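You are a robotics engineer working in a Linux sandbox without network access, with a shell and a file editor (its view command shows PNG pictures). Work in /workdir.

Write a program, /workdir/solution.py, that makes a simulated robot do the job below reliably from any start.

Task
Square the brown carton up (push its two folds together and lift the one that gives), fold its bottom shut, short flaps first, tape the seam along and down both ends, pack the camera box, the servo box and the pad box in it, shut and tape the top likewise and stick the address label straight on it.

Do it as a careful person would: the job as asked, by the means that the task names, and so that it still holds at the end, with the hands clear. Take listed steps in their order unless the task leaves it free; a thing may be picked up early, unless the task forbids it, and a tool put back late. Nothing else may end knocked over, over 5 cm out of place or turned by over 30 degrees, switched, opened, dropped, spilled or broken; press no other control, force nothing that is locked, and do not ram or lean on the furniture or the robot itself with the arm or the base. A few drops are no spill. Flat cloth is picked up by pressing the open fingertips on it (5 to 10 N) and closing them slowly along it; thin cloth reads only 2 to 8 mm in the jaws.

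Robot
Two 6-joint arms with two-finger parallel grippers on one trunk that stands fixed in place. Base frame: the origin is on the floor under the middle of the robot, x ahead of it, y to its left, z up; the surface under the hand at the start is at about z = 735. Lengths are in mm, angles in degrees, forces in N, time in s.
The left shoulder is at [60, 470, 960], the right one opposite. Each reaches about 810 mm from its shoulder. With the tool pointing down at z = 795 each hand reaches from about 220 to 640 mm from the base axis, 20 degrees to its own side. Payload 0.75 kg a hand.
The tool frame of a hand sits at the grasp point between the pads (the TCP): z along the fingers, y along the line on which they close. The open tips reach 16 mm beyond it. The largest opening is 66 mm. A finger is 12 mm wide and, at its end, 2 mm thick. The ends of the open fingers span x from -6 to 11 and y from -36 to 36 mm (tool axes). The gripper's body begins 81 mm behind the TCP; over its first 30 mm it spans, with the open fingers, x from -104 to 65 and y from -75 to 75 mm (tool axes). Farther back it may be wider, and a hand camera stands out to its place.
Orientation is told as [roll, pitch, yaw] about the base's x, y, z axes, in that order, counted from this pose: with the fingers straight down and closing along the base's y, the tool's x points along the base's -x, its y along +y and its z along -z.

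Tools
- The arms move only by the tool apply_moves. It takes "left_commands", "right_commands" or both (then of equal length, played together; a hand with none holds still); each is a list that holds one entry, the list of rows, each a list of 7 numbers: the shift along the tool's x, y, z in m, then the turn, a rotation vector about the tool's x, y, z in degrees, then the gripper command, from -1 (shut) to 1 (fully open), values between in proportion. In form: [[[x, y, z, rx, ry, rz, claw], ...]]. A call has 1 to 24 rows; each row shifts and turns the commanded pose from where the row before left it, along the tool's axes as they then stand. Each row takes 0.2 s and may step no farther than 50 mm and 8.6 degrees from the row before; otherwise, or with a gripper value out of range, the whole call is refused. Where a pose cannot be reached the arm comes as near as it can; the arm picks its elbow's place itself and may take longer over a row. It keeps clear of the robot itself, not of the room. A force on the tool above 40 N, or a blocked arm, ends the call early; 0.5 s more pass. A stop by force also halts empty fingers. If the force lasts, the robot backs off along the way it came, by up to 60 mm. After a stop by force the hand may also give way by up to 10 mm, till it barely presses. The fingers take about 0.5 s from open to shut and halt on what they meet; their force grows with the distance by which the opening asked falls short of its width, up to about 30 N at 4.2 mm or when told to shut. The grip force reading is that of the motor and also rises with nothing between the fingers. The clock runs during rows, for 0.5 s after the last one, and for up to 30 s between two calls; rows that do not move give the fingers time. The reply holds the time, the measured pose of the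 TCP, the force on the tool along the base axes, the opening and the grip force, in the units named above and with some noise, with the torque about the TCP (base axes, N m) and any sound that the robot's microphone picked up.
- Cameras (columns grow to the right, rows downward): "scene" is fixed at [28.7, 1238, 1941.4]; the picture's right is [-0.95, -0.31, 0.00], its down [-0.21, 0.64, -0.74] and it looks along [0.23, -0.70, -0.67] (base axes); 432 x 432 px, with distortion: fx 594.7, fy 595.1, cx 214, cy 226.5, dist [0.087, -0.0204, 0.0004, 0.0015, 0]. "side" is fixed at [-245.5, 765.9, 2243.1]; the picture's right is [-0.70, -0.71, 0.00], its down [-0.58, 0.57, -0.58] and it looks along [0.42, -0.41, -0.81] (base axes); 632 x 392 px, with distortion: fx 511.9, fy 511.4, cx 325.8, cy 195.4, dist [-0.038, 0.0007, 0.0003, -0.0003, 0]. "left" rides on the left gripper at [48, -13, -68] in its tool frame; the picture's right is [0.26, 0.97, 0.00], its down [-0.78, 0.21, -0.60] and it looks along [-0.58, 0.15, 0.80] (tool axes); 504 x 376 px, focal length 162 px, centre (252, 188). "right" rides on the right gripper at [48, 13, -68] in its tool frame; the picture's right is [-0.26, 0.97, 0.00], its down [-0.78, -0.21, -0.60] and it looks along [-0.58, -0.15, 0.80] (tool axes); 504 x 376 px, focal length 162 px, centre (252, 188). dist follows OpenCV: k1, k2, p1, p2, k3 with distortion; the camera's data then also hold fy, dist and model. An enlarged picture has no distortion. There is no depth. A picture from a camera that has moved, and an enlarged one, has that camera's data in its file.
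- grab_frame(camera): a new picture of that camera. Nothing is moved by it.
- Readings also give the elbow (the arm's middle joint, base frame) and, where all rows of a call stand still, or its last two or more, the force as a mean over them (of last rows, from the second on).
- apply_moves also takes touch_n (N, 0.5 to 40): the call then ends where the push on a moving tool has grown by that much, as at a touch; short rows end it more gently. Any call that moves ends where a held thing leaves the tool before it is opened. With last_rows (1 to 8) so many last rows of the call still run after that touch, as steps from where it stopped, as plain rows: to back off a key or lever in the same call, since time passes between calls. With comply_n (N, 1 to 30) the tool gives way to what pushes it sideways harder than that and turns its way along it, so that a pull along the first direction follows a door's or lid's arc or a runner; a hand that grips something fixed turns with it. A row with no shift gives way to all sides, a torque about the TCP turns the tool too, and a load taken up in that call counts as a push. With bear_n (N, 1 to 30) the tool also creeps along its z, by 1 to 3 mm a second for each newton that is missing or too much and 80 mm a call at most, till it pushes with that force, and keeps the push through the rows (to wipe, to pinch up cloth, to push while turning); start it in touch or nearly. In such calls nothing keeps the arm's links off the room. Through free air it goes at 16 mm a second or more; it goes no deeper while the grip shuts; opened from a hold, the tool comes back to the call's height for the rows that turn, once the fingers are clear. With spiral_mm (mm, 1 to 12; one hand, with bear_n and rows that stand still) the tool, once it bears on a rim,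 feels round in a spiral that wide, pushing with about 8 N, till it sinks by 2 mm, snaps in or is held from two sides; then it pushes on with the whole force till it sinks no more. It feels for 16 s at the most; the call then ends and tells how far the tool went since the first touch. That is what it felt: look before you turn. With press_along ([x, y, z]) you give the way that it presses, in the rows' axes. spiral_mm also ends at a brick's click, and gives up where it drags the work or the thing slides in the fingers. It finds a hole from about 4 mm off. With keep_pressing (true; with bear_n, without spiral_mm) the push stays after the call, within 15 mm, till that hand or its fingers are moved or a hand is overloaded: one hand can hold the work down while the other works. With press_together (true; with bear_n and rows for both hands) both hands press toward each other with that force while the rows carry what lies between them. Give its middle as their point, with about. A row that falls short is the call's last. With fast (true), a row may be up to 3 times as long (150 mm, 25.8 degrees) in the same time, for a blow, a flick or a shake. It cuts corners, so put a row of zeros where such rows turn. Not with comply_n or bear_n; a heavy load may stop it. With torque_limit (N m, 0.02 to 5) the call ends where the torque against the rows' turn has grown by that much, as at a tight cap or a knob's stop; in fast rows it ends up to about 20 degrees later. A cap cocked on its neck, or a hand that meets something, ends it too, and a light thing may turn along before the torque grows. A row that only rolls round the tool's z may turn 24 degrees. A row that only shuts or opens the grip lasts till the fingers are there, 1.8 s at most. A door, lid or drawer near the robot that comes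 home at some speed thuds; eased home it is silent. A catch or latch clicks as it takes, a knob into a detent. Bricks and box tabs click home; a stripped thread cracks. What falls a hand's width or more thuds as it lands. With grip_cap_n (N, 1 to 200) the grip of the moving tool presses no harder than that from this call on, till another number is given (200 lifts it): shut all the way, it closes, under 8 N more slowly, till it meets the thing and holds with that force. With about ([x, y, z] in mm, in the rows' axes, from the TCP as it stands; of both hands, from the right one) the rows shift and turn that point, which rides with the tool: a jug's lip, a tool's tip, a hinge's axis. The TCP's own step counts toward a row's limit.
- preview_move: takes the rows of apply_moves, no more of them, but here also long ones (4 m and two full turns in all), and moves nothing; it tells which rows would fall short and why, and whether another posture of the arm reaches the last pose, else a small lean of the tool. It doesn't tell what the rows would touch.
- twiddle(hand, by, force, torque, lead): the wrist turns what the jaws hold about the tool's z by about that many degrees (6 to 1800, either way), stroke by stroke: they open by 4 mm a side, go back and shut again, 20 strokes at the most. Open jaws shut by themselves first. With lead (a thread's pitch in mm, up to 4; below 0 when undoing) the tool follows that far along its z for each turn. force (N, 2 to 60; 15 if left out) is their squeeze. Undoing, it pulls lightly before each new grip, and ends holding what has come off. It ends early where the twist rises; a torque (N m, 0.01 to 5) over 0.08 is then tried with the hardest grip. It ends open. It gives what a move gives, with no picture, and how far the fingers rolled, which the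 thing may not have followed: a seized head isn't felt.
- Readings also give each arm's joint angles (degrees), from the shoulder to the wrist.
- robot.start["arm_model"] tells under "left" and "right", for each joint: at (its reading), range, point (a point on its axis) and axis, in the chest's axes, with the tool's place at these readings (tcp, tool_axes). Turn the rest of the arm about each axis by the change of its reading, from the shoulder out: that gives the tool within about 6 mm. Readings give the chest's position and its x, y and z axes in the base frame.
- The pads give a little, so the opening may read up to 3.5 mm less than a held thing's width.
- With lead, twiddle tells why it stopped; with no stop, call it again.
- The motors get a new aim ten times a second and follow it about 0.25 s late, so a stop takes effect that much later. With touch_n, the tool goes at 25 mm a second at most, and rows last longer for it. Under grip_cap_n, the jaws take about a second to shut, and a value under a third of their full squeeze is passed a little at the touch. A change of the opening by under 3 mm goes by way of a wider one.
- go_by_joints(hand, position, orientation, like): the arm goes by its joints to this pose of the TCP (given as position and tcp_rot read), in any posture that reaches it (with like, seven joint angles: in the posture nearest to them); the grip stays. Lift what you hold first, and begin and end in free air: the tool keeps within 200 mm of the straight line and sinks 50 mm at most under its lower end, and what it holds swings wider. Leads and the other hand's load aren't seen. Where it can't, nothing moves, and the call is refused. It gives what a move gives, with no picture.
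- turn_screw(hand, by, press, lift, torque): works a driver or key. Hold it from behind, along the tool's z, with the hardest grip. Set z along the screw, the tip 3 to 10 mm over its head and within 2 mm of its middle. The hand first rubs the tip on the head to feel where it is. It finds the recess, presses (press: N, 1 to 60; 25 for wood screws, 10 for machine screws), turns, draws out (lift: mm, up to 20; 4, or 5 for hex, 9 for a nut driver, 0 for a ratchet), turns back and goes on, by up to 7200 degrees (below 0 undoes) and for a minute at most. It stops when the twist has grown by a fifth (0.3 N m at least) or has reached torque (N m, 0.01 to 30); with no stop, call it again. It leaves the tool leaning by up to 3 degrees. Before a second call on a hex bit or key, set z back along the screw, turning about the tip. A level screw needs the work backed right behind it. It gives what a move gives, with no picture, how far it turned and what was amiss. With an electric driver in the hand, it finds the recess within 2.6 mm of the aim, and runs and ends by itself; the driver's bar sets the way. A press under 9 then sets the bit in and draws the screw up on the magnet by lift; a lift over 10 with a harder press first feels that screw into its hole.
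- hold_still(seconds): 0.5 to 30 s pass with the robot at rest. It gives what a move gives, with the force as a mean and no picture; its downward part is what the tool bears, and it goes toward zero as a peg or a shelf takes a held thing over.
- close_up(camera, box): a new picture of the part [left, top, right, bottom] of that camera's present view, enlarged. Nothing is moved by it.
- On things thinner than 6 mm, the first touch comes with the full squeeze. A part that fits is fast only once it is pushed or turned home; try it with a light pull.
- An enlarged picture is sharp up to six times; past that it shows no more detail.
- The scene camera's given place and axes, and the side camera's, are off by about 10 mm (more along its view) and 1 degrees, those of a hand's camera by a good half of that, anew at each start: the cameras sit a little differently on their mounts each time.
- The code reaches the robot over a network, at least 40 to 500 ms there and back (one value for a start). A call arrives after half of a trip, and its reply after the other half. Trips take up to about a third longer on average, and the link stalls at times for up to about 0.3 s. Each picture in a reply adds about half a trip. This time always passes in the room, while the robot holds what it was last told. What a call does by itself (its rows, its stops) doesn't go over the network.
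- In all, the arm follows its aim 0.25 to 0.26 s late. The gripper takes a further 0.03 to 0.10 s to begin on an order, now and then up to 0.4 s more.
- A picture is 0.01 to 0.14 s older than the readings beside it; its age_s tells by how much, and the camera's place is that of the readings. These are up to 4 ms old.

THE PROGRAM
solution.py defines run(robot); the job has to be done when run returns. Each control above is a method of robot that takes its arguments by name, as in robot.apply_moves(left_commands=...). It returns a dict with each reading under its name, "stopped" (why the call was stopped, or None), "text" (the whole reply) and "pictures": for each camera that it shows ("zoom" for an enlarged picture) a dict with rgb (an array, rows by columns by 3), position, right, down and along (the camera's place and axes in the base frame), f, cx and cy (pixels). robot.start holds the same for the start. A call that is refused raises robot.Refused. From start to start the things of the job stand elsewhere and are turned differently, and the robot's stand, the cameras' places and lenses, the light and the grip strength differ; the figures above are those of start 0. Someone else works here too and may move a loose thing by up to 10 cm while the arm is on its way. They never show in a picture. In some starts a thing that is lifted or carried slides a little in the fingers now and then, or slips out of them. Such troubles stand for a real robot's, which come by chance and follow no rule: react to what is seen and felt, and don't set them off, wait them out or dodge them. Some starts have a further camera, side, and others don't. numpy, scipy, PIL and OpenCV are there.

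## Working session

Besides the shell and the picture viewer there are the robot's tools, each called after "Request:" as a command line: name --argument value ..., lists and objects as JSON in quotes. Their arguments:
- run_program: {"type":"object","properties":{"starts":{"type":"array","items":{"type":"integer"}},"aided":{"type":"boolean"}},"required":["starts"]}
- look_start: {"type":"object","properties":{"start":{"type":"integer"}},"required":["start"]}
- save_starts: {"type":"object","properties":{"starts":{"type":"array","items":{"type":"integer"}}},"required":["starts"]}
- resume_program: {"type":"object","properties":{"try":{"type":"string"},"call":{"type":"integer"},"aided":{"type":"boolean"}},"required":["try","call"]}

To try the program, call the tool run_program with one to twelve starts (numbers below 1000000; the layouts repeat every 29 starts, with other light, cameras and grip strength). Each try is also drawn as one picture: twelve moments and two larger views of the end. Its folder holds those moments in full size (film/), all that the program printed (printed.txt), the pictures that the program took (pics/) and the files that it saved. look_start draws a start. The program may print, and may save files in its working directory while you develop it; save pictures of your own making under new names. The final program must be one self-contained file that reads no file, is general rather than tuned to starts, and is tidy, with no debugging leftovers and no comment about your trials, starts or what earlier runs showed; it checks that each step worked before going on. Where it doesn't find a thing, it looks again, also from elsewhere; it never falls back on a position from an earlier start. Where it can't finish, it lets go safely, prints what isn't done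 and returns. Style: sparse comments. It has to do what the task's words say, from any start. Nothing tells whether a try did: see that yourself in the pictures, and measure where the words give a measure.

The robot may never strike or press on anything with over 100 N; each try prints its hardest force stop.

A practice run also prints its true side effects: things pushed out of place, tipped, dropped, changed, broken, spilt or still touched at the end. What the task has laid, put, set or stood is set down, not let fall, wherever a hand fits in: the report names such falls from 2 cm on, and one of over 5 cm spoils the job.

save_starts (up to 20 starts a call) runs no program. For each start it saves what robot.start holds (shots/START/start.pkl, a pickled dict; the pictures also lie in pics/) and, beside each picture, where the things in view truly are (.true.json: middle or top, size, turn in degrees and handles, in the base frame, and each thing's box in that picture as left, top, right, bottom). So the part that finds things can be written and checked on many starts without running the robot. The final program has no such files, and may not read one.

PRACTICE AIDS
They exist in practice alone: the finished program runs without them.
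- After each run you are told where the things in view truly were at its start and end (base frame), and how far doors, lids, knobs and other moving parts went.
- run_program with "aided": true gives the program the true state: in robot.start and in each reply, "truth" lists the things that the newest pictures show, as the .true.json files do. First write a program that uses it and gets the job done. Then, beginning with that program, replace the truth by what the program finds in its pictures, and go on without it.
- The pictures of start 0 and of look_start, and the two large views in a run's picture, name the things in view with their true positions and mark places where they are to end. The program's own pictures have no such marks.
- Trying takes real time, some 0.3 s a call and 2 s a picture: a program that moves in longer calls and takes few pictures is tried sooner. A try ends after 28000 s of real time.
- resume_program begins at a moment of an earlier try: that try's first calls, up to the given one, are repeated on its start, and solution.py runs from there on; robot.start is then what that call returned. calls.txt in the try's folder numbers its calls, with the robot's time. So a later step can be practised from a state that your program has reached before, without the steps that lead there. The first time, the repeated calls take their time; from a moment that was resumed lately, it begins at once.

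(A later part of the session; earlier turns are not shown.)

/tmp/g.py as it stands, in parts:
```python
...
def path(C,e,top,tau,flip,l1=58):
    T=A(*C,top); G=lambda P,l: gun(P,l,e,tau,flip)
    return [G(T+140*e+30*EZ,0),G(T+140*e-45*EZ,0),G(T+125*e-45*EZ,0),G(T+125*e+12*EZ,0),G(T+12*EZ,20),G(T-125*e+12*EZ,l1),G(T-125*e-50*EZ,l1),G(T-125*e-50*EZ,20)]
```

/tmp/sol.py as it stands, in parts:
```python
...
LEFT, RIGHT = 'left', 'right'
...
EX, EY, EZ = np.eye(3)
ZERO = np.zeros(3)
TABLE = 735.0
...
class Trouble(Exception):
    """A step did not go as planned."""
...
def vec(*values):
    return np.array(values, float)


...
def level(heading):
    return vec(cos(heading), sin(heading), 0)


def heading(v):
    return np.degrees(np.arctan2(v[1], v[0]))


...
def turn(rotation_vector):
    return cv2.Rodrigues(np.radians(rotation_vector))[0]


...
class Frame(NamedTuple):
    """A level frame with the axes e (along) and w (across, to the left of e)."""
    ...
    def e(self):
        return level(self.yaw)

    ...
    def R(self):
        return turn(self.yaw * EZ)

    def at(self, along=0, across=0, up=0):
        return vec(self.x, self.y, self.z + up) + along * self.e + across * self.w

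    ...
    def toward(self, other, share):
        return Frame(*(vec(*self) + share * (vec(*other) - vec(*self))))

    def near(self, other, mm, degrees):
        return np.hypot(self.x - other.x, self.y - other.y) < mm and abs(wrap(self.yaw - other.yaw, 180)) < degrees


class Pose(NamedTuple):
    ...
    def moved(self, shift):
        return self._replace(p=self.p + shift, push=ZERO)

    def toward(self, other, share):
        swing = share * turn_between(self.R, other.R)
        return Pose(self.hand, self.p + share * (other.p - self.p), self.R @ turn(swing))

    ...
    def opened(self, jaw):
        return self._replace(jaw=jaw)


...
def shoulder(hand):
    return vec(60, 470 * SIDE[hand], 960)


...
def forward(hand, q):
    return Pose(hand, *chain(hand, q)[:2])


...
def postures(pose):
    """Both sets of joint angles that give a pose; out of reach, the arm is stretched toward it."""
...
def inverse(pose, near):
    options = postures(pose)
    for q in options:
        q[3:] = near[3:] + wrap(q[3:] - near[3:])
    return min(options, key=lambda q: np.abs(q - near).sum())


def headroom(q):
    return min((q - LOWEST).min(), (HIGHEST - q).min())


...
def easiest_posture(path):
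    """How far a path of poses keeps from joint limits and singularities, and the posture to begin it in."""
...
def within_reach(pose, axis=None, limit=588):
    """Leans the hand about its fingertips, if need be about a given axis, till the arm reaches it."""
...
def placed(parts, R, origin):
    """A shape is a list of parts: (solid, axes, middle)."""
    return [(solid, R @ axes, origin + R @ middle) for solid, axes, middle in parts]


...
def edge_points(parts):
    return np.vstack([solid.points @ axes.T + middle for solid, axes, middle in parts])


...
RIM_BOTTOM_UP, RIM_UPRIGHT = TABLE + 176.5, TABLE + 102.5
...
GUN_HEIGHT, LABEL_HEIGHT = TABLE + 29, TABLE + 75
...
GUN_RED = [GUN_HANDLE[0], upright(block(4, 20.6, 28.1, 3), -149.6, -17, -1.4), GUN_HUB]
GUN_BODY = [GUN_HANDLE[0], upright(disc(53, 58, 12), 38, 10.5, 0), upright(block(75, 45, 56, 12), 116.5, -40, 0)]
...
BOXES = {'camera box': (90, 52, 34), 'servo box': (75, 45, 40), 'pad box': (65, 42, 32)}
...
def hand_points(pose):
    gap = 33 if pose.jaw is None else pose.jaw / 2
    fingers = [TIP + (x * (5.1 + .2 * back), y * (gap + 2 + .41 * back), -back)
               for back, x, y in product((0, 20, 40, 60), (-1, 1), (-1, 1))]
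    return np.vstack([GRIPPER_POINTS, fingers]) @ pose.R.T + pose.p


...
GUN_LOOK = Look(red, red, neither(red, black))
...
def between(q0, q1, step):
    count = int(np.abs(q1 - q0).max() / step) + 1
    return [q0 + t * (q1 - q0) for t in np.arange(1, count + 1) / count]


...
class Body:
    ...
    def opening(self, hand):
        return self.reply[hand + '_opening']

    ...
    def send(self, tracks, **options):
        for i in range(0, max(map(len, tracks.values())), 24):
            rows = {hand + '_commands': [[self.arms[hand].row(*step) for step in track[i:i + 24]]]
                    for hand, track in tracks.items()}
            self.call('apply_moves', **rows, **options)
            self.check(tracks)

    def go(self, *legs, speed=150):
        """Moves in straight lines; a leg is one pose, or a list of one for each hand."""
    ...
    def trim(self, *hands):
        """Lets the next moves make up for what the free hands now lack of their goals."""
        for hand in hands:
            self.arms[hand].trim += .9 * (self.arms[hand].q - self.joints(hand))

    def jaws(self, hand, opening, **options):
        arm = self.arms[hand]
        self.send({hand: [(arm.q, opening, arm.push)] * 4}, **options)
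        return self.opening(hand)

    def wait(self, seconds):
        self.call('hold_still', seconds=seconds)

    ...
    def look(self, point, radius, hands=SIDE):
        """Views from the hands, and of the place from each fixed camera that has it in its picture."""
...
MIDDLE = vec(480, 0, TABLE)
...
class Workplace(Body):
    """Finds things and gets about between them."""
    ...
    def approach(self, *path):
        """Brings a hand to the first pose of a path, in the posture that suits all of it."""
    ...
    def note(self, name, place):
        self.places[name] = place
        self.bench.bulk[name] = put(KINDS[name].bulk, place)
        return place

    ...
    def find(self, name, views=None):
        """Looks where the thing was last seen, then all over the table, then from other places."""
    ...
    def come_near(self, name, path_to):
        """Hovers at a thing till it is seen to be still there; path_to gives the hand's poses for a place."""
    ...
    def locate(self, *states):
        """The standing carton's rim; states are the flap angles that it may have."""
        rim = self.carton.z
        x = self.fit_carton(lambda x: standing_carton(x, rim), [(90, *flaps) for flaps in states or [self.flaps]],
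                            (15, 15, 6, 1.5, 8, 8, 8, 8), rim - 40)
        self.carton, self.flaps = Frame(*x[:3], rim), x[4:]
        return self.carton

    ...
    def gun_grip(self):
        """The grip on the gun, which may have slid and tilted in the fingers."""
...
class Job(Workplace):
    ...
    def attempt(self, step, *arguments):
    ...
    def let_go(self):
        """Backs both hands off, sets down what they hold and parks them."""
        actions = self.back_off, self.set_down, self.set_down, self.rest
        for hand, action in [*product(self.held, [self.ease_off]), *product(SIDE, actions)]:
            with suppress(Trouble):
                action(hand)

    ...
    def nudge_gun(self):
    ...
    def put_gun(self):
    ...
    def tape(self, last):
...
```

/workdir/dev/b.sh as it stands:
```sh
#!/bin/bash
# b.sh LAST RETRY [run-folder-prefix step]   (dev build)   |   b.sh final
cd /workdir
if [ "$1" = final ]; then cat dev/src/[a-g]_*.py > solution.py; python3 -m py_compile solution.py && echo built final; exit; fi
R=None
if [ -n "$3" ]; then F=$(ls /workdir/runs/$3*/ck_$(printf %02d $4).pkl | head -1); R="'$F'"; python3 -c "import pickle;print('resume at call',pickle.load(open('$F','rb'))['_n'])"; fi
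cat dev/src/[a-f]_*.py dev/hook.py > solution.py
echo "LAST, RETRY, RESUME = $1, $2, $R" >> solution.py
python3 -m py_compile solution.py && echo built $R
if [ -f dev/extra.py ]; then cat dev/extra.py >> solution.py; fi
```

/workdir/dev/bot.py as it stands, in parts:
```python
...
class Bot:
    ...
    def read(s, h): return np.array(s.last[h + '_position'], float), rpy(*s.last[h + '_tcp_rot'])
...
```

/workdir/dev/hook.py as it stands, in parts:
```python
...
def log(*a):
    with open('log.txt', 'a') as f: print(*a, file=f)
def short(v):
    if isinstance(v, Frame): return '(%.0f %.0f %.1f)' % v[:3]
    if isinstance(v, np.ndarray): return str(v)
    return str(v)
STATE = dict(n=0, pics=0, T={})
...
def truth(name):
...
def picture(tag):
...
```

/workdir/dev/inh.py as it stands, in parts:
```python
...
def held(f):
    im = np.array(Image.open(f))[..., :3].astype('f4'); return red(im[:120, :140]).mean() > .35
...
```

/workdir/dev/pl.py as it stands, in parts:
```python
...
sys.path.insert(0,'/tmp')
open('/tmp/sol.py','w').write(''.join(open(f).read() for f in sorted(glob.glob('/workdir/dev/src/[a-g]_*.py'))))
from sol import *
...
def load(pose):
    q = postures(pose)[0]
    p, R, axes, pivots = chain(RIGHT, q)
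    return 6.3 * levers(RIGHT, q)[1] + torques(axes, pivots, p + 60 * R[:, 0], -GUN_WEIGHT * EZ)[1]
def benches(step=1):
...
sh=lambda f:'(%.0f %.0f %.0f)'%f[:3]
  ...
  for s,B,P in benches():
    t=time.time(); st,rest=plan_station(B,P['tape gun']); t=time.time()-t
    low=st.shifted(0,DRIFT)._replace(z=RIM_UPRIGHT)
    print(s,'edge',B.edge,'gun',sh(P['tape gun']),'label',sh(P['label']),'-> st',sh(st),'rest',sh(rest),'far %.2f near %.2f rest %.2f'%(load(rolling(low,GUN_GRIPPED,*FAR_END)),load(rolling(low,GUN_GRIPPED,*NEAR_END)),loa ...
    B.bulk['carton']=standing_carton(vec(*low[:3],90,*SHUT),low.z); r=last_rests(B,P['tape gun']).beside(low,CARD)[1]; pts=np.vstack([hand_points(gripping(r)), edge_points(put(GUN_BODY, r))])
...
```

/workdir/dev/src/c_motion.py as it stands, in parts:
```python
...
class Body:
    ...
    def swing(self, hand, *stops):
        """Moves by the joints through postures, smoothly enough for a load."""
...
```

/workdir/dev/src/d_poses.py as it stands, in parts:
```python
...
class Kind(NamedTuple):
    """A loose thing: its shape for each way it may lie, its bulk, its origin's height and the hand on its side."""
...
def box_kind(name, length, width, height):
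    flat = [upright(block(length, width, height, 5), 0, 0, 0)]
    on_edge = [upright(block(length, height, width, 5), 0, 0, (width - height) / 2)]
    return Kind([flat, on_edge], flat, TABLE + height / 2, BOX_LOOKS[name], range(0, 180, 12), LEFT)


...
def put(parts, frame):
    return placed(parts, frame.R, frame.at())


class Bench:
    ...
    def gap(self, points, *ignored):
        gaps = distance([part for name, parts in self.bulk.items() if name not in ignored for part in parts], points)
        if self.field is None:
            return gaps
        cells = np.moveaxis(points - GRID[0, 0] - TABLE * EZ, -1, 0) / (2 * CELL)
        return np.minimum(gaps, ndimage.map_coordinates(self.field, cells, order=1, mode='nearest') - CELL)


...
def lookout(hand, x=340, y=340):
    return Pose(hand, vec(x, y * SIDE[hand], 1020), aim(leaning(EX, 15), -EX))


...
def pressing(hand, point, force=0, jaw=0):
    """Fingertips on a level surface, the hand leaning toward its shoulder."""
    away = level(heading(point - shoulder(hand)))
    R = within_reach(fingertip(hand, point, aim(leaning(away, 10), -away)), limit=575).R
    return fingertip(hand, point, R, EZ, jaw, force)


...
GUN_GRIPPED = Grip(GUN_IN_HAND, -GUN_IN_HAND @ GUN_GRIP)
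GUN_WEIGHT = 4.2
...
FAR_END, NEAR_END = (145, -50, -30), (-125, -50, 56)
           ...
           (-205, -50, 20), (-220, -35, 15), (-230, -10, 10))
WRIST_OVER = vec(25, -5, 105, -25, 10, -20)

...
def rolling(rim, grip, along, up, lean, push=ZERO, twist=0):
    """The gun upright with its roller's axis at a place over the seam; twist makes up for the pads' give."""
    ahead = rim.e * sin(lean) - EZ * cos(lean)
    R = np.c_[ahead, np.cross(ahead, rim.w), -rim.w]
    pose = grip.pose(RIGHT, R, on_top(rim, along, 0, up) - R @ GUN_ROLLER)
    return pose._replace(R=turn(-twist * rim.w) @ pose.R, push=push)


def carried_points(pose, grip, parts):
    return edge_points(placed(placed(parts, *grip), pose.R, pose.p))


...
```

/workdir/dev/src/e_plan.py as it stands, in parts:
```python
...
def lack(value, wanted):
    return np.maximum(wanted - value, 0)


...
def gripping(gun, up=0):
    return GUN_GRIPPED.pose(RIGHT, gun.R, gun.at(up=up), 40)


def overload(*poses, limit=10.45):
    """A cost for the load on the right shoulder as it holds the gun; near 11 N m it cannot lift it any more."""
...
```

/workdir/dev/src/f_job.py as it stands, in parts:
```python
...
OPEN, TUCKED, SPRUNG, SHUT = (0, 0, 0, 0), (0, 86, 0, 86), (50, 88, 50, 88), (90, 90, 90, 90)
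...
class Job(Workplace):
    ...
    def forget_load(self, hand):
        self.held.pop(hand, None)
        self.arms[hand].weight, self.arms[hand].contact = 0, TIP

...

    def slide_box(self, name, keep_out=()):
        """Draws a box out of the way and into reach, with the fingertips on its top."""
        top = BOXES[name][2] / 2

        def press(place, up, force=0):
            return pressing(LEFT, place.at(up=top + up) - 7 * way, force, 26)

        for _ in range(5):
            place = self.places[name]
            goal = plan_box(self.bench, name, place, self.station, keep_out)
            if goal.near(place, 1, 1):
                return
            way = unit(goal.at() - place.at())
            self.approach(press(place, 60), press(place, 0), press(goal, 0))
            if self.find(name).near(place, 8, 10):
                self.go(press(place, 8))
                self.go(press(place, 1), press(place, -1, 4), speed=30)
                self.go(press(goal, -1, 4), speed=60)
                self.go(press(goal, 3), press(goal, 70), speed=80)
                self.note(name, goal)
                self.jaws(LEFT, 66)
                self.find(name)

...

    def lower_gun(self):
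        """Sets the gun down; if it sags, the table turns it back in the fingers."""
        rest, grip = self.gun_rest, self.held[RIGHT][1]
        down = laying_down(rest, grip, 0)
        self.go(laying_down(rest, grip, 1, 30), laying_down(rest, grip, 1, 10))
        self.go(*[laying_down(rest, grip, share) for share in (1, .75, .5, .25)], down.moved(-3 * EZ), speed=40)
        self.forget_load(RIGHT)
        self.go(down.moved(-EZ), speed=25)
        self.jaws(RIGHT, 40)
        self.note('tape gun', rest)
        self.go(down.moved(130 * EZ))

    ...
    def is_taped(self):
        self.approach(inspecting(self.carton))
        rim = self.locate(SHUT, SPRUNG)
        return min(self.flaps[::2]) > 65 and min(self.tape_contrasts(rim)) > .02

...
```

View /tmp/m.png

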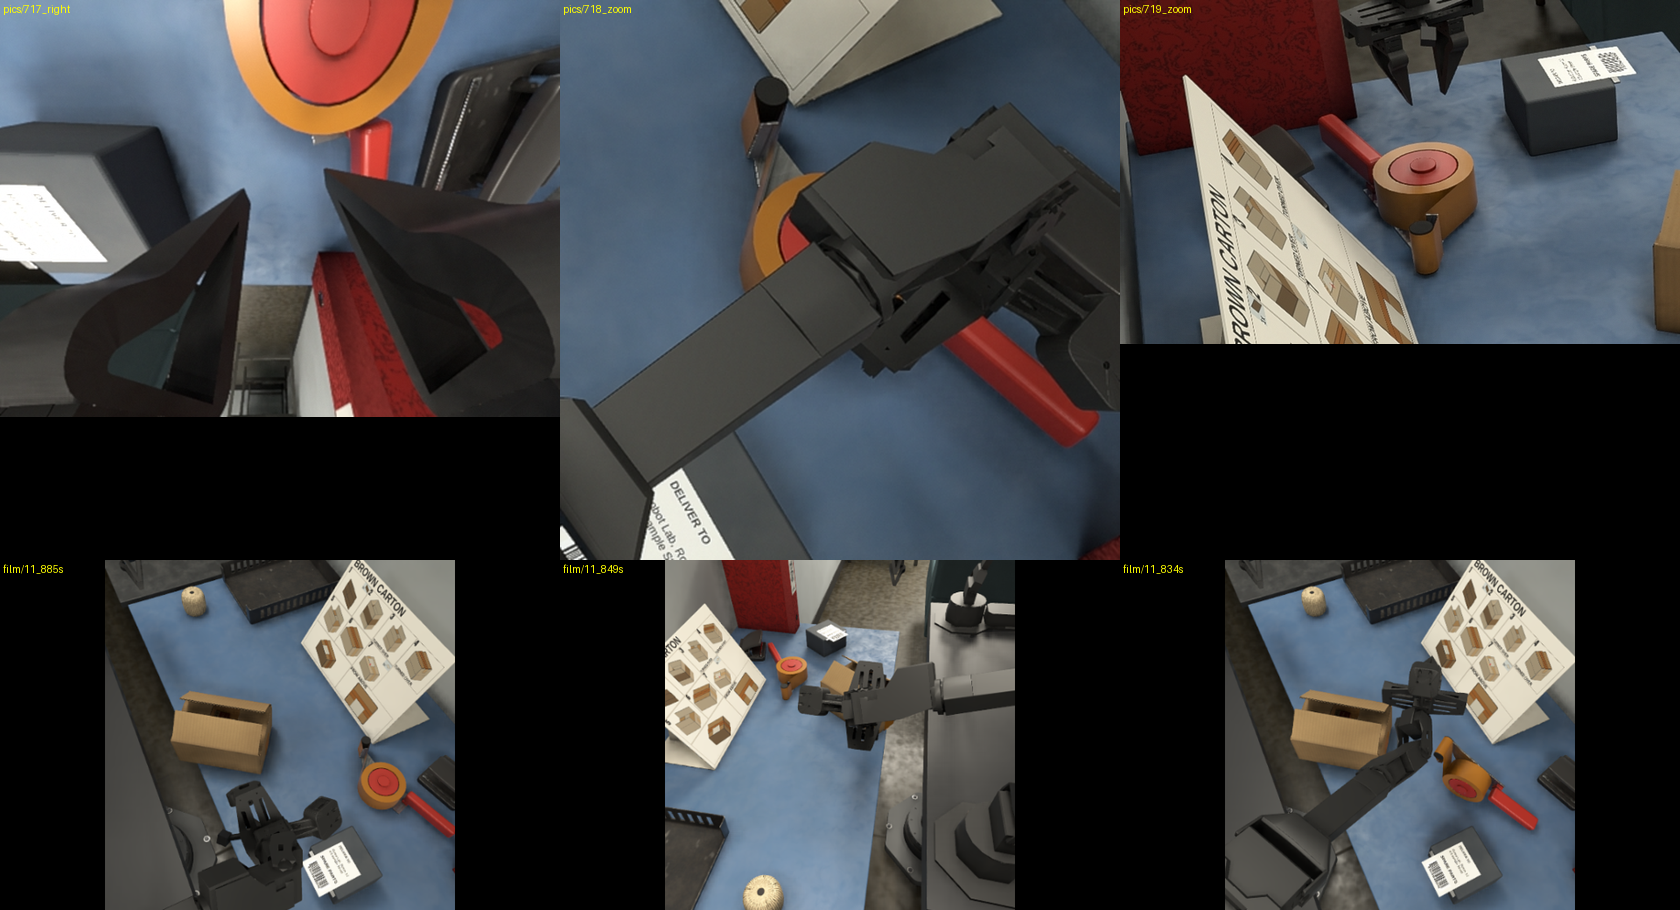

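```bash
cd /workdir; cat > /tmp/ed.py <<'EOF'
import sys; sys.path.insert(0,'dev'); from sub import sub
sub('d', """FLAT = placed(lying_carton""", """def gun_kind(roll, pitch, height):
    shape = placed(GUN_RED, turn(-pitch * EY) @ turn(roll * EX), ZERO)
    return Kind([shape], GUN_BODY, height, GUN_LOOK, range(-180, 180, 10), RIGHT)


FLAT = placed(lying_carton""")
sub('d', """         'tape gun': Kind([GUN_RED], GUN_BODY, GUN_HEIGHT, GUN_LOOK, range(-180, 180, 10), RIGHT),
""", """         'tape gun': gun_kind(0, 0, GUN_HEIGHT),
         'gun on its reel': gun_kind(-90, 22, TABLE + 50),
         'gun on its roller': gun_kind(90, 7, TABLE + 45),
""")
sub('d', """         **{name: box_kind(name, *size) for name, size in BOXES.items()}}
""", """         **{name: box_kind(name, *size) for name, size in BOXES.items()}}
HUB_SIDES = {'tape gun': 0, 'gun on its reel': 1, 'gun on its roller': -1}
""")
sub('e', """    return GUN_GRIPPED.pose(RIGHT, gun.R, gun.at(up=up), 40)
""", """    \"\"\"The open hand at the gun's handle; far off, it leans about the handle's middle.\"\"\"
    pose = within_reach(GUN_GRIPPED.pose(RIGHT, gun.R, gun.at(up=21), 40))
    return pose.moved((21 * pose.R[2, 2] ** 2 - up) * pose.R[:, 2])
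""")
sub('e', """def squaring_poses(flat):""", """def plan_haul(bench, gun):
    \"\"\"The nearest place that the gun can be drawn to and lifted from.\"\"\"
    plans, inward = [], heading(shoulder(RIGHT) - gun.at())
    for far, way, yaw in product(range(25, 276, 25), range(-60, 61, 15), (-30, -15, 0, 15, 30)):
        place = Frame(*(gun.at() + far * level(inward + way))[:2], gun.yaw + yaw, gun.z)
        swept = [edge_points(put(GUN_BODY, gun.toward(place, t))) for t in (.33, .67, 1)]
        room = vec(*[bench.gap(points, 'tape gun').min() for points in (hand_points(gripping(place)), *swept)])
        plans.append((overload(gripping(place)) + lack(room, 14).sum() + .05 * far + .1 * abs(yaw), place))
    return min(plans)[1]


def squaring_poses(flat):""")
sub('f', """    def spot(self, name, views, guess=None):
        \"\"\"A thing's place, near the guess or else anywhere; None if the views do not show it.\"\"\"
""", """    def sight(self, name, views, guess=None):
        \"\"\"How well the views show a thing, and its place: near the guess or else anywhere.\"\"\"
""")
sub('f', """                    found.append((support @ support, *x))
            if found:
                return Frame(*max(found)[1:], kind.z)
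""", """                    found.append((support @ support, Frame(*x, kind.z)))
            if found:
                return max(found)
        return 0, None

    def spot(self, name, views, guess=None):
        return self.sight(name, views, guess)[1]
""")
sub('f', """        elif name == 'tape gun' and self.opening(hand) > 12:
            self.put_gun()
""", """        elif name == 'tape gun' and self.opening(hand) > 12:
            self.put_gun()
        elif name == 'tape gun':
            del self.places[name], self.bench.bulk[name]
""")
sub('f', """    def nudge_gun(self):
        if self.places""", """    def nudge_gun(self):
        \"\"\"Brings the gun to its rest, also after a fall.\"\"\"
        if 'tape gun' not in self.places:
            self.topple_gun()
            self.find('tape gun')
        if self.places""")
sub('f', """    def grip_gun(self):
        gun = self.come_near('tape gun', lambda gun: [gripping(gun, 90), gripping(gun), gripping(gun, 180)])
        self.go(gripping(gun, 30), speed=100)
        self.trim(RIGHT)
        self.go(gripping(gun), speed=60)
        if not 17 < self.jaws(RIGHT, 0) < 26:
""", """    def topple_gun(self):
        \"\"\"If the gun has landed on edge, pushes it over so that its hub is on top.\"\"\"
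        for _ in range(3):
            self.approach(lookout(RIGHT, 400))
            views = self.look(MIDDLE - 200 * EY, 450, [RIGHT])
            (score, gun), side = max((self.sight(name, views), side) for name, side in HUB_SIDES.items())
            if not score or not side:
                return
            way = [pressing(RIGHT, gun.at(38, side * off, up)) for off, up in ((62, 130), (62, 40), (-50, 40), (0, 130))]
            self.approach(*way)
            self.go(*way[1:], speed=60)

    def haul_gun(self, gun):
        \"\"\"Draws the gripped gun over the table to where the arm can lift it.\"\"\"
        goal = plan_haul(self.bench, gun)
        try:
            self.go(*[gripping(gun.toward(goal, t)).opened(0) for t in (.25, .5, .75, 1)], speed=60)
        finally:
            self.jaws(RIGHT, 40)
        self.note('tape gun', goal)
        self.go(gripping(goal, 90))

    def grip_gun(self):
        for hauls_left in 2, 1, 0:
            gun = self.come_near('tape gun', lambda gun: [gripping(gun, 90), gripping(gun), gripping(gun, 180)])
            self.go(gripping(gun, 30), speed=100)
            self.trim(RIGHT)
            self.go(gripping(gun), speed=60)
            self.jaws(RIGHT, 0)
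            if overload(gripping(gun)) < 25 or not hauls_left:
                break
            self.haul_gun(gun)
        if not 17 < self.opening(RIGHT) < 26:
""")
sub('f', """    def tape(self, last):
        rim = self.locate(""", """    def tape(self, last):
        if 'tape gun' not in self.places:
            self.nudge_gun()
        rim = self.locate(""")
EOF
python3 /tmp/ed.py; awk 'length>120' dev/src/*.py
cat > /tmp/t.py <<'EOF'
import sys; sys.path.insert(0,'/workdir/dev')
from pl import *
for s,B,P in benches(17):
    g=P['tape gun']; t=time.time()
    f=Frame(650,-330,115,GUN_HEIGHT); h=plan_haul(B,f)
    print(s,'gun',sh(g),'%.2f %.0f'%(load(gripping(g)),overload(gripping(g))),'label',sh(P['label']),'haul',sh(h),'%.2f'%load(gripping(h)),'gap0 %.0f'%B.gap(edge_points(put(GUN_BODY,f)),'tape gun').min(),'gap %.0f'%B.gap(edge_points(put(GUN_BODY,h)),'tape gun').min(),'%.1fs'%(time.time()-t))
print([(s,round(load(gripping(P['tape gun'])),2)) for s,B,P in benches(1)])
EOF
python3 /tmp/t.py
```

```text
            way = [pressing(RIGHT, gun.at(38, side * off, up)) for off, up in ((62, 130), (62, 40), (-50, 40), (0, 130))]
0 gun (435 -273 -5) 7.88 0 label (496 -444 -9) haul (525 -326 145) 10.31 gap0 39 gap 16 1.3s
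1 gun (533 -160 -4) 10.70 15 label (415 -287 2) haul (562 -377 85) 10.40 gap0 -5 gap -7 1.3s
2 gun (478 -207 7) 9.28 0 label (501 -429 26) haul (522 -251 115) 10.56 gap0 21 gap 8 1.3s
3 gun (482 -276 4) 8.70 0 label (374 -463 19) haul (525 -326 115) 10.14 gap0 90 gap 46 1.2s
4 gun (542 -201 -7) 10.42 0 label (503 -331 1) haul (382 -393 130) 7.18 gap0 -23 gap 30 1.2s
5 gun (455 -257 7) 8.39 0 label (328 -450 9) haul (525 -326 115) 10.14 gap0 39 gap 62 1.1s
6 gun (543 -212 -8) 10.34 0 label (497 -341 -0) haul (408 -461 145) 7.59 gap0 -19 gap 13 1.1s
7 gun (503 -241 8) 9.39 0 label (398 -413 2) haul (530 -294 115) 10.42 gap0 31 gap 35 1.2s
8 gun (536 -233 -8) 10.03 0 label (490 -415 13) haul (522 -251 115) 10.56 gap0 14 gap -1 1.2s
9 gun (538 -173 -10) 10.66 13 label (453 -330 11) haul (496 -166 100) 10.72 gap0 -5 gap -16 1.2s
10 gun (475 -201 2) 9.30 0 label (403 -333 0) haul (513 -185 85) 10.67 gap0 -5 gap 10 1.2s
11 gun (417 -225 -2) 8.07 0 label (477 -414 -24) haul (506 -287 145) 10.20 gap0 31 gap 14 1.3s
12 gun (462 -250 8) 8.59 0 label (447 -426 -12) haul (530 -294 115) 10.42 gap0 10 gap 29 1.2s
13 gun (493 -285 2) 8.84 0 label (448 -433 -0) haul (530 -294 115) 10.42 gap0 58 gap 31 1.2s
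14 gun (442 -238 2) 8.34 0 label (400 -386 -0) haul (530 -294 100) 10.29 gap0 32 gap 19 1.3s
15 gun (547 -268 -4) 9.95 0 label (386 -457 9) haul (525 -326 115) 10.14 gap0 81 gap 41 1.2s
16 gun (510 -333 -0) 8.84 0 label (394 -484 2) haul (540 -389 115) 10.20 gap0 -5 gap 16 1.2s
17 gun (492 -338 2) 8.47 0 label (448 -485 0) haul (525 -326 115) 10.14 gap0 62 gap 34 1.2s
18 gun (513 -197 5) 9.98 0 label (405 -368 -19) haul (501 -238 100) 10.14 gap0 -5 gap 15 1.2s
[(0, np.float64(7.88)), (1, np.float64(10.76)), (2, np.float64(9.28)), (3, np.float64(8.7)), (4, np.float64(10.71)), (5, np.float64(8.39)), (6, np.float64(10.53)), (7, np.float64(9.39)), (8, np.float64(10.03)), (9, np.float64(10.9)), (10, np.float64(8.99)), (11, np.float64(8.3)), (12, np.float64(8.59)), (13, np.float64(8.84)), (14, np.float64(8.34)), (15, np.float64(9.95)), (16, np.float64(8.84)), (17, np.float64(8.47)), (18, np.float64(9.98))]
```

```bash
cd /workdir; cat > /tmp/t.py <<'EOF'
import sys; sys.path.insert(0,'/workdir/dev')
from pl import *
for yaw in range(-180,181,30):
    g=Frame(525,-326,yaw,GUN_HEIGHT)
    print(yaw, postures(gripping(g,180)), easiest_posture([gripping(g, 90), gripping(g), gripping(g, 180)]))
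rim=Frame(410,-30,-38,RIM_UPRIGHT)
stations = (170, 70, 0), FAR_END, (125, 12, 0), (0, 12, 12), (-125, 12, 58), NEAR_END
_, ready = easiest_posture([rolling(rim, GUN_GRIPPED, *at) for at in stations])
q0=postures(gripping(Frame(490,-260,0,GUN_HEIGHT),180))[0]
print(q0, ready)
for q in between(q0,WRIST_OVER,15)+between(WRIST_OVER,ready,8):
    p=forward(RIGHT,q); R=p.R@GUN_GRIPPED.R; o=p.p+p.R@GUN_GRIPPED.p
    print(q.round(), o.round(), 'nose',R[:,0],'hub',R[:,2], 'low %.0f'%(carried_points(p,GUN_GRIPPED,GUN_BODY)[:,2].min()-TABLE))
EOF
python3 /tmp/t.py
```

```text
-180 [array([17.8 , 36.52, 58.76,  0.  , 84.71, 17.8 ]), array([  17.8 ,   36.52,   58.76, -180.  ,  -84.71, -162.2 ])] (np.float64(20.607179854772596), array([17.8 , 41.06, 68.22,  0.  , 70.71, 17.8 ]))
-150 [array([ 19.85,  34.72,  61.91,   0.  ,  83.37, -10.15]), array([  19.85,   34.72,   61.91, -180.  ,  -83.37,  169.85])] (np.float64(21.945837079369298), array([ 19.85,  39.55,  71.02,   0.  ,  69.43, -10.15]))
-120 [array([ 21.3 ,  31.21,  67.95,   0.  ,  80.84, -38.7 ]), array([  21.3 ,   31.21,   67.95, -180.  ,  -80.84,  141.3 ])] (np.float64(24.582271409001436), array([ 21.3 ,  36.56,  76.51,   0.  ,  66.94, -38.7 ]))
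-90 [array([ 21.76,  27.04,  74.92,   0.  ,  78.04, -68.24]), array([  21.76,   27.04,   74.92, -180.  ,  -78.04,  111.76])] (np.float64(27.721756276569323), array([ 21.76,  32.96,  83.  ,   0.  ,  64.04, -68.24]))
-60 [array([ 20.97,  23.27,  81.02,   0.  ,  75.71, -99.03]), array([  20.97,   23.27,   81.02, -180.  ,  -75.71,   80.97])] (np.float64(30.54092542254952), array([ 20.97,  29.68,  88.81,   0.  ,  61.5 , -99.03]))
-30 [array([  19.05,   20.83,   84.88,    0.  ,   74.29, -130.95]), array([  19.05,   20.83,   84.88, -180.  ,  -74.29,   49.05])] (np.float64(32.35193913151987), array([  19.05,   27.55,   92.54,    0.  ,   59.91, -130.95]))
0 [array([  16.52,   20.34,   85.65,    0.  ,   74.02, -163.48]), array([  16.52,   20.34,   85.65, -180.  ,  -74.02,   16.52])] (np.float64(11.515702588953104), array([  16.52,   27.12,   93.29,    0.  ,   59.59, -163.48]))
30 [array([ 14.22,  21.93,  83.16,   0.  ,  74.92, 164.22]), array([  14.22,   21.93,   83.16, -180.  ,  -74.92,  -15.78])] (np.float64(10.784226821871812), array([ 14.22,  28.51,  90.87,   0.  ,  60.62, 164.22]))
60 [array([ 12.86,  25.18,  77.96,   0.  ,  76.87, 132.86]), array([  12.86,   25.18,   77.96, -180.  ,  -76.87,  -47.14])] (np.float64(29.11701964112838), array([ 12.86,  31.34,  85.88,   0.  ,  62.78, 132.86]))
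90 [array([ 12.76,  29.28,  71.19,   0.  ,  79.53, 102.76]), array([  12.76,   29.28,   71.19, -180.  ,  -79.53,  -77.24])] (np.float64(26.029453495957313), array([ 12.76,  34.9 ,  79.5 ,   0.  ,  65.59, 102.76]))
120 [array([13.79, 33.24, 64.47,  0.  , 82.29, 73.79]), array([  13.79,   33.24,   64.47, -180.  ,  -82.29, -106.21])] (np.float64(23.053489300835906), array([13.79, 38.29, 73.33,  0.  , 68.38, 73.79]))
150 [array([15.62, 35.96, 59.75,  0.  , 84.29, 45.62]), array([  15.62,   35.96,   59.75, -180.  ,  -84.29, -134.38])] (np.float64(21.025963987890663), array([15.62, 40.59, 69.1 ,  0.  , 70.31, 45.62]))
180 [array([17.8 , 36.52, 58.76,  0.  , 84.71, 17.8 ]), array([  17.8 ,   36.52,   58.76, -180.  ,  -84.71, -162.2 ])] (np.float64(20.607179854772596), array([17.8 , 41.06, 68.22,  0.  , 70.71, 17.8 ]))
[  26.1    18.73   88.12    0.     73.14 -153.9 ] [ 22.61  19.38  97.79 -50.97 -39.18  43.72]
[  26.   16.   90.   -3.   66. -139.] [ 510. -271.  962.] nose [ 0.96 -0.24  0.13] hub [-0.14 -0.02  0.99] low 191
[  26.   13.   92.   -6.   59. -124.] [ 526. -282.  983.] nose [ 0.85 -0.47  0.23] hub [-0.28 -0.04  0.96] low 196
[  26.   11.   94.   -8.   52. -109.] [ 538. -292. 1006.] nose [ 0.7  -0.67  0.26] hub [-0.41 -0.07  0.91] low 210
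[ 26.   8.  96. -11.  45. -94.] [ 546. -300. 1029.] nose [ 0.52 -0.82  0.23] hub [-0.53 -0.1   0.84] low 235
[ 25.   6.  97. -14.  38. -80.] [ 550. -306. 1052.] nose [ 0.35 -0.93  0.12] hub [-0.63 -0.14  0.76] low 266
[ 25.   3.  99. -17.  31. -65.] [ 551. -310. 1075.] nose [ 0.2  -0.98 -0.04] hub [-0.72 -0.18  0.67] low 268
[ 25.   0. 101. -19.  24. -50.] [ 549. -311. 1096.] nose [ 0.1  -0.96 -0.24] hub [-0.8  -0.23  0.56] low 260
[ 25.  -2. 103. -22.  17. -35.] [ 545. -308. 1117.] nose [ 0.05 -0.89 -0.46] hub [-0.85 -0.28  0.44] low 253
[ 25.  -5. 105. -25.  10. -20.] [ 539. -302. 1137.] nose [ 0.04 -0.75 -0.66] hub [-0.89 -0.33  0.33] low 251
[ 25.  -2. 104. -28.   4. -12.] [ 553. -289. 1132.] nose [ 0.07 -0.68 -0.73] hub [-0.89 -0.37  0.27] low 239
[ 24.   1. 103. -31.  -2.  -4.] [ 566. -273. 1125.] nose [ 0.09 -0.6  -0.8 ] hub [-0.88 -0.42  0.21] low 227
[ 24.   4. 102. -35.  -8.   4.] [ 576. -256. 1116.] nose [ 0.12 -0.5  -0.86] hub [-0.86 -0.48  0.16] low 215
[ 24.   7. 101. -38. -15.  12.] [ 584. -238. 1106.] nose [ 0.13 -0.4  -0.91] hub [-0.83 -0.54  0.12] low 204
[ 24.  10. 100. -41. -21.  20.] [ 588. -220. 1095.] nose [ 0.13 -0.3  -0.95] hub [-0.8  -0.6   0.08] low 192
[ 23.  13. 100. -44. -27.  28.] [ 590. -201. 1081.] nose [ 0.11 -0.19 -0.98] hub [-0.75 -0.66  0.05] low 182
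[ 23.  16.  99. -48. -33.  36.] [ 588. -182. 1067.] nose [ 0.07 -0.09 -0.99] hub [-0.69 -0.73  0.02] low 172
[ 23.  19.  98. -51. -39.  44.] [ 583. -165. 1051.] nose [ 0.  0. -1.] hub [-0.62 -0.79 -0.  ] low 162
```

```bash
cd /workdir; cat > /tmp/ed.py <<'EOF'
import sys,re; sys.path.insert(0,'dev'); from sub import sub
s=open('dev/src/f_job.py').read()
a=s.index("    def topple_gun(self):"); b=s.index("    def lower_gun(self):")
s=s[:a]+'''    def topple_gun(self):
        """If the gun has landed on edge, pushes it over so that its hub is on top."""
        for _ in range(3):
            self.approach(lookout(RIGHT, 400))
            views = self.look(MIDDLE - 200 * EY, 450, [RIGHT])
            (score, gun), side = max((self.sight(name, views), side) for name, side in HUB_SIDES.items())
            if not score or not side:
                return
            way = [pressing(RIGHT, gun.at(38, side * off, up)) for off, up in TOPPLING]
            self.approach(*way)
            self.go(*way[1:], speed=60)

    def haul_gun(self):
        gun = self.grip_gun()
        goal = plan_haul(self.bench, gun)
        self.forget_load(RIGHT)
        try:
            self.go(*[gripping(gun.toward(goal, t)).opened(0) for t in (.25, .5, .75, 1)], speed=60)
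        finally:
            self.jaws(RIGHT, 40)
        self.note('tape gun', goal)
        self.go(gripping(goal, 90))
        self.find('tape gun')

    def fetch_gun(self):
        """Lays a fallen gun flat, and draws it over the table to where the arm can lift it."""
        if 'tape gun' not in self.places:
            self.topple_gun()
            self.find('tape gun')
        for _ in range(2):
            gun = self.places['tape gun']
            if overload(gripping(gun)) > 25 and not gun.near(self.gun_rest, 100, 30):
                self.haul_gun()

    def grip_gun(self):
        gun = self.come_near('tape gun', lambda gun: [gripping(gun, 90), gripping(gun), gripping(gun, 180)])
        self.go(gripping(gun, 30), speed=100)
        self.trim(RIGHT)
        self.go(gripping(gun), speed=60)
        if not 17 < self.jaws(RIGHT, 0) < 26 + 20 * abs(gripping(gun).R[2, 1]):
            self.jaws(RIGHT, 40)
            raise Trouble('the handle is not between the fingers')
        self.held[RIGHT] = 'tape gun', GUN_GRIPPED
        self.arms[RIGHT].weight = GUN_WEIGHT
        return gun

'''+s[b:]
a=s.index("    def nudge_gun(self):"); b=s.index("    def slide_box(")
s=s[:a]+'''    def nudge_gun(self):
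        self.fetch_gun()
        if self.places['tape gun'].near(self.gun_rest, 10, 6):
            return
        up = 20 if self.grip_gun().near(self.gun_rest, 100, 30) else 180
        self.go(self.arms[RIGHT].goal.moved(up * EZ), speed=40 + up / 2)
        self.swing(RIGHT, postures(gripping(self.gun_rest, up))[0])
        self.put_gun()
        self.approach(lookout(RIGHT))

'''+s[b:]
open('dev/src/f_job.py','w').write(s)
sub('f', """        if 'tape gun' not in self.places:
            self.nudge_gun()
        rim = self.locate(self.flaps, SPRUNG, SHUT)
        if min(self.flaps[::2]) > 65 and self.is_taped():
            return
""", """        self.fetch_gun()
        rim = self.locate(self.flaps, SPRUNG, SHUT)
        if min(self.flaps[::2]) > 65 and self.is_taped():
            self.nudge_gun()
            return
""")
sub('d', """WRIST_OVER = vec(""", """TOPPLING = (62, 130), (62, 40), (-50, 40), (-20, 130)  # a fingertip beside and above a gun on edge
WRIST_OVER = vec(""")
sub('e', """    plans, inward = [], heading(shoulder(RIGHT) - gun.at())
""", """    plans, inward, start = [], heading(shoulder(RIGHT) - gun.at()), postures(gripping(gun))[0]
""")
sub('e', """        plans.append((overload(gripping(place)) + lack(room, 14).sum() + .05 * far + .1 * abs(yaw), place))
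""", """        strain = overload(gripping(place)) + 20 * lack(headroom(inverse(gripping(place), start)), 5)
        plans.append((strain + lack(room, 14).sum() + .05 * far + .1 * abs(yaw), place))
""")
EOF
python3 /tmp/ed.py; awk 'length>120' dev/src/*.py; grep -n "def swing" -A8 dev/src/c_motion.py | head -12
```

```text
132:    def swing(self, hand, *stops):
133-        """Moves by the joints through postures, smoothly enough for a load."""
134-        track = [self.arms[hand].q]
135-        for q in stops:
136-            poses = [forward(hand, track[-1] + t * (q - track[-1])) for t in np.linspace(0, 1, 9)]
137-            rows = 8 * max(a.strides(b, 40, 7.5) for a, b in zip(poses, poses[1:]))
138-            track += between(track[-1], q, min(10, np.abs(q - track[-1]).max() / (rows + 1) + .01))
139-        self.send({hand: [(q, self.arms[hand].jaw, ZERO) for q in track[1:]]})
140-
```

```bash
cd /workdir; cat > /tmp/ed.py <<'EOF'
import sys,re; sys.path.insert(0,'dev'); from sub import sub
sub('f', """        up = 20 if self.grip_gun().near(self.gun_rest, 100, 30) else 180
        self.go(self.arms[RIGHT].goal.moved(up * EZ), speed=40 + up / 2)
        self.swing(RIGHT, postures(gripping(self.gun_rest, up))[0])
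""", """        if self.grip_gun().near(self.gun_rest, 100, 30):
            self.go(self.arms[RIGHT].goal.moved(20 * EZ), gripping(self.gun_rest, 20).opened(0), speed=50)
        else:
            self.go(self.arms[RIGHT].goal.moved(180 * EZ))
            self.swing(RIGHT, postures(gripping(self.gun_rest, 180))[0])
""")
EOF
python3 /tmp/ed.py
cat > dev/extra.py <<'EOF'
_sight = Workplace.sight
def sight(self, name, views, guess=None):
    o = _sight(self, name, views, guess)
    if 'gun' in name and not guess: log('   sight', name, '%.2f' % o[0], short(o[1]), truth('tape gun')); picture('sight ' + name)
    return o
Workplace.sight = sight
_ph = plan_haul
def plan_haul(*a):
    o = _ph(*a); log('   plan_haul', short(a[1]), short(o)); return o
def run(robot):
    job = Job(robot); job.attempt(job.survey); job.attempt(job.nudge_gun); log('===== 17 gun test')
    job.carton = job.station._replace(z=RIM_UPRIGHT)
    stations = (170, 70, 0), FAR_END, (125, 12, 0), (0, 12, 12), (-125, 12, 58), NEAR_END
    _, ready = easiest_posture([rolling(job.carton, GUN_GRIPPED, *at) for at in stations])
    rng = np.random.default_rng(int(abs(job.gun_home.x) * 100))
    def gun(tag):
        job.look(MIDDLE - 200 * EY, 450, [RIGHT]); t = STATE['T'].get('red tape gun')
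        log('   >>', tag, t and (t['centre'], t['yaw'], t['tilt'], STATE['n'] - t['n']))
    try:
        for k in range(4):
            job.grip_gun()
            job.go(job.arms[RIGHT].goal.moved(180 * EZ))
            track = between(job.arms[RIGHT].q, WRIST_OVER, 7) + between(WRIST_OVER, ready, 4)
            cut = len(track) - int(rng.integers(2, 10)) if k < 2 else int(rng.integers(2, len(track)))
            job.send({RIGHT: [(q, 40 if cut <= i < cut + 3 else 0, ZERO) for i, q in enumerate(track + [ready] * 4)]})
            log('===== drop', k, cut, len(track)); job.wait(1)
            try: job.gun_grip()
            except Trouble as e: job.let_go()
            gun('fallen')
            job.fetch_gun(); gun('fetched')
            if k % 2: job.nudge_gun(); gun('back')
    except Trouble as e:
        log('TROUBLE', e, [f'{f.name}:{f.lineno}' for f in traceback.extract_tb(e.__traceback__)][1:5]); job.let_go(); gun('lost')
EOF
dev/b.sh 18 1
```

```text
built None
```

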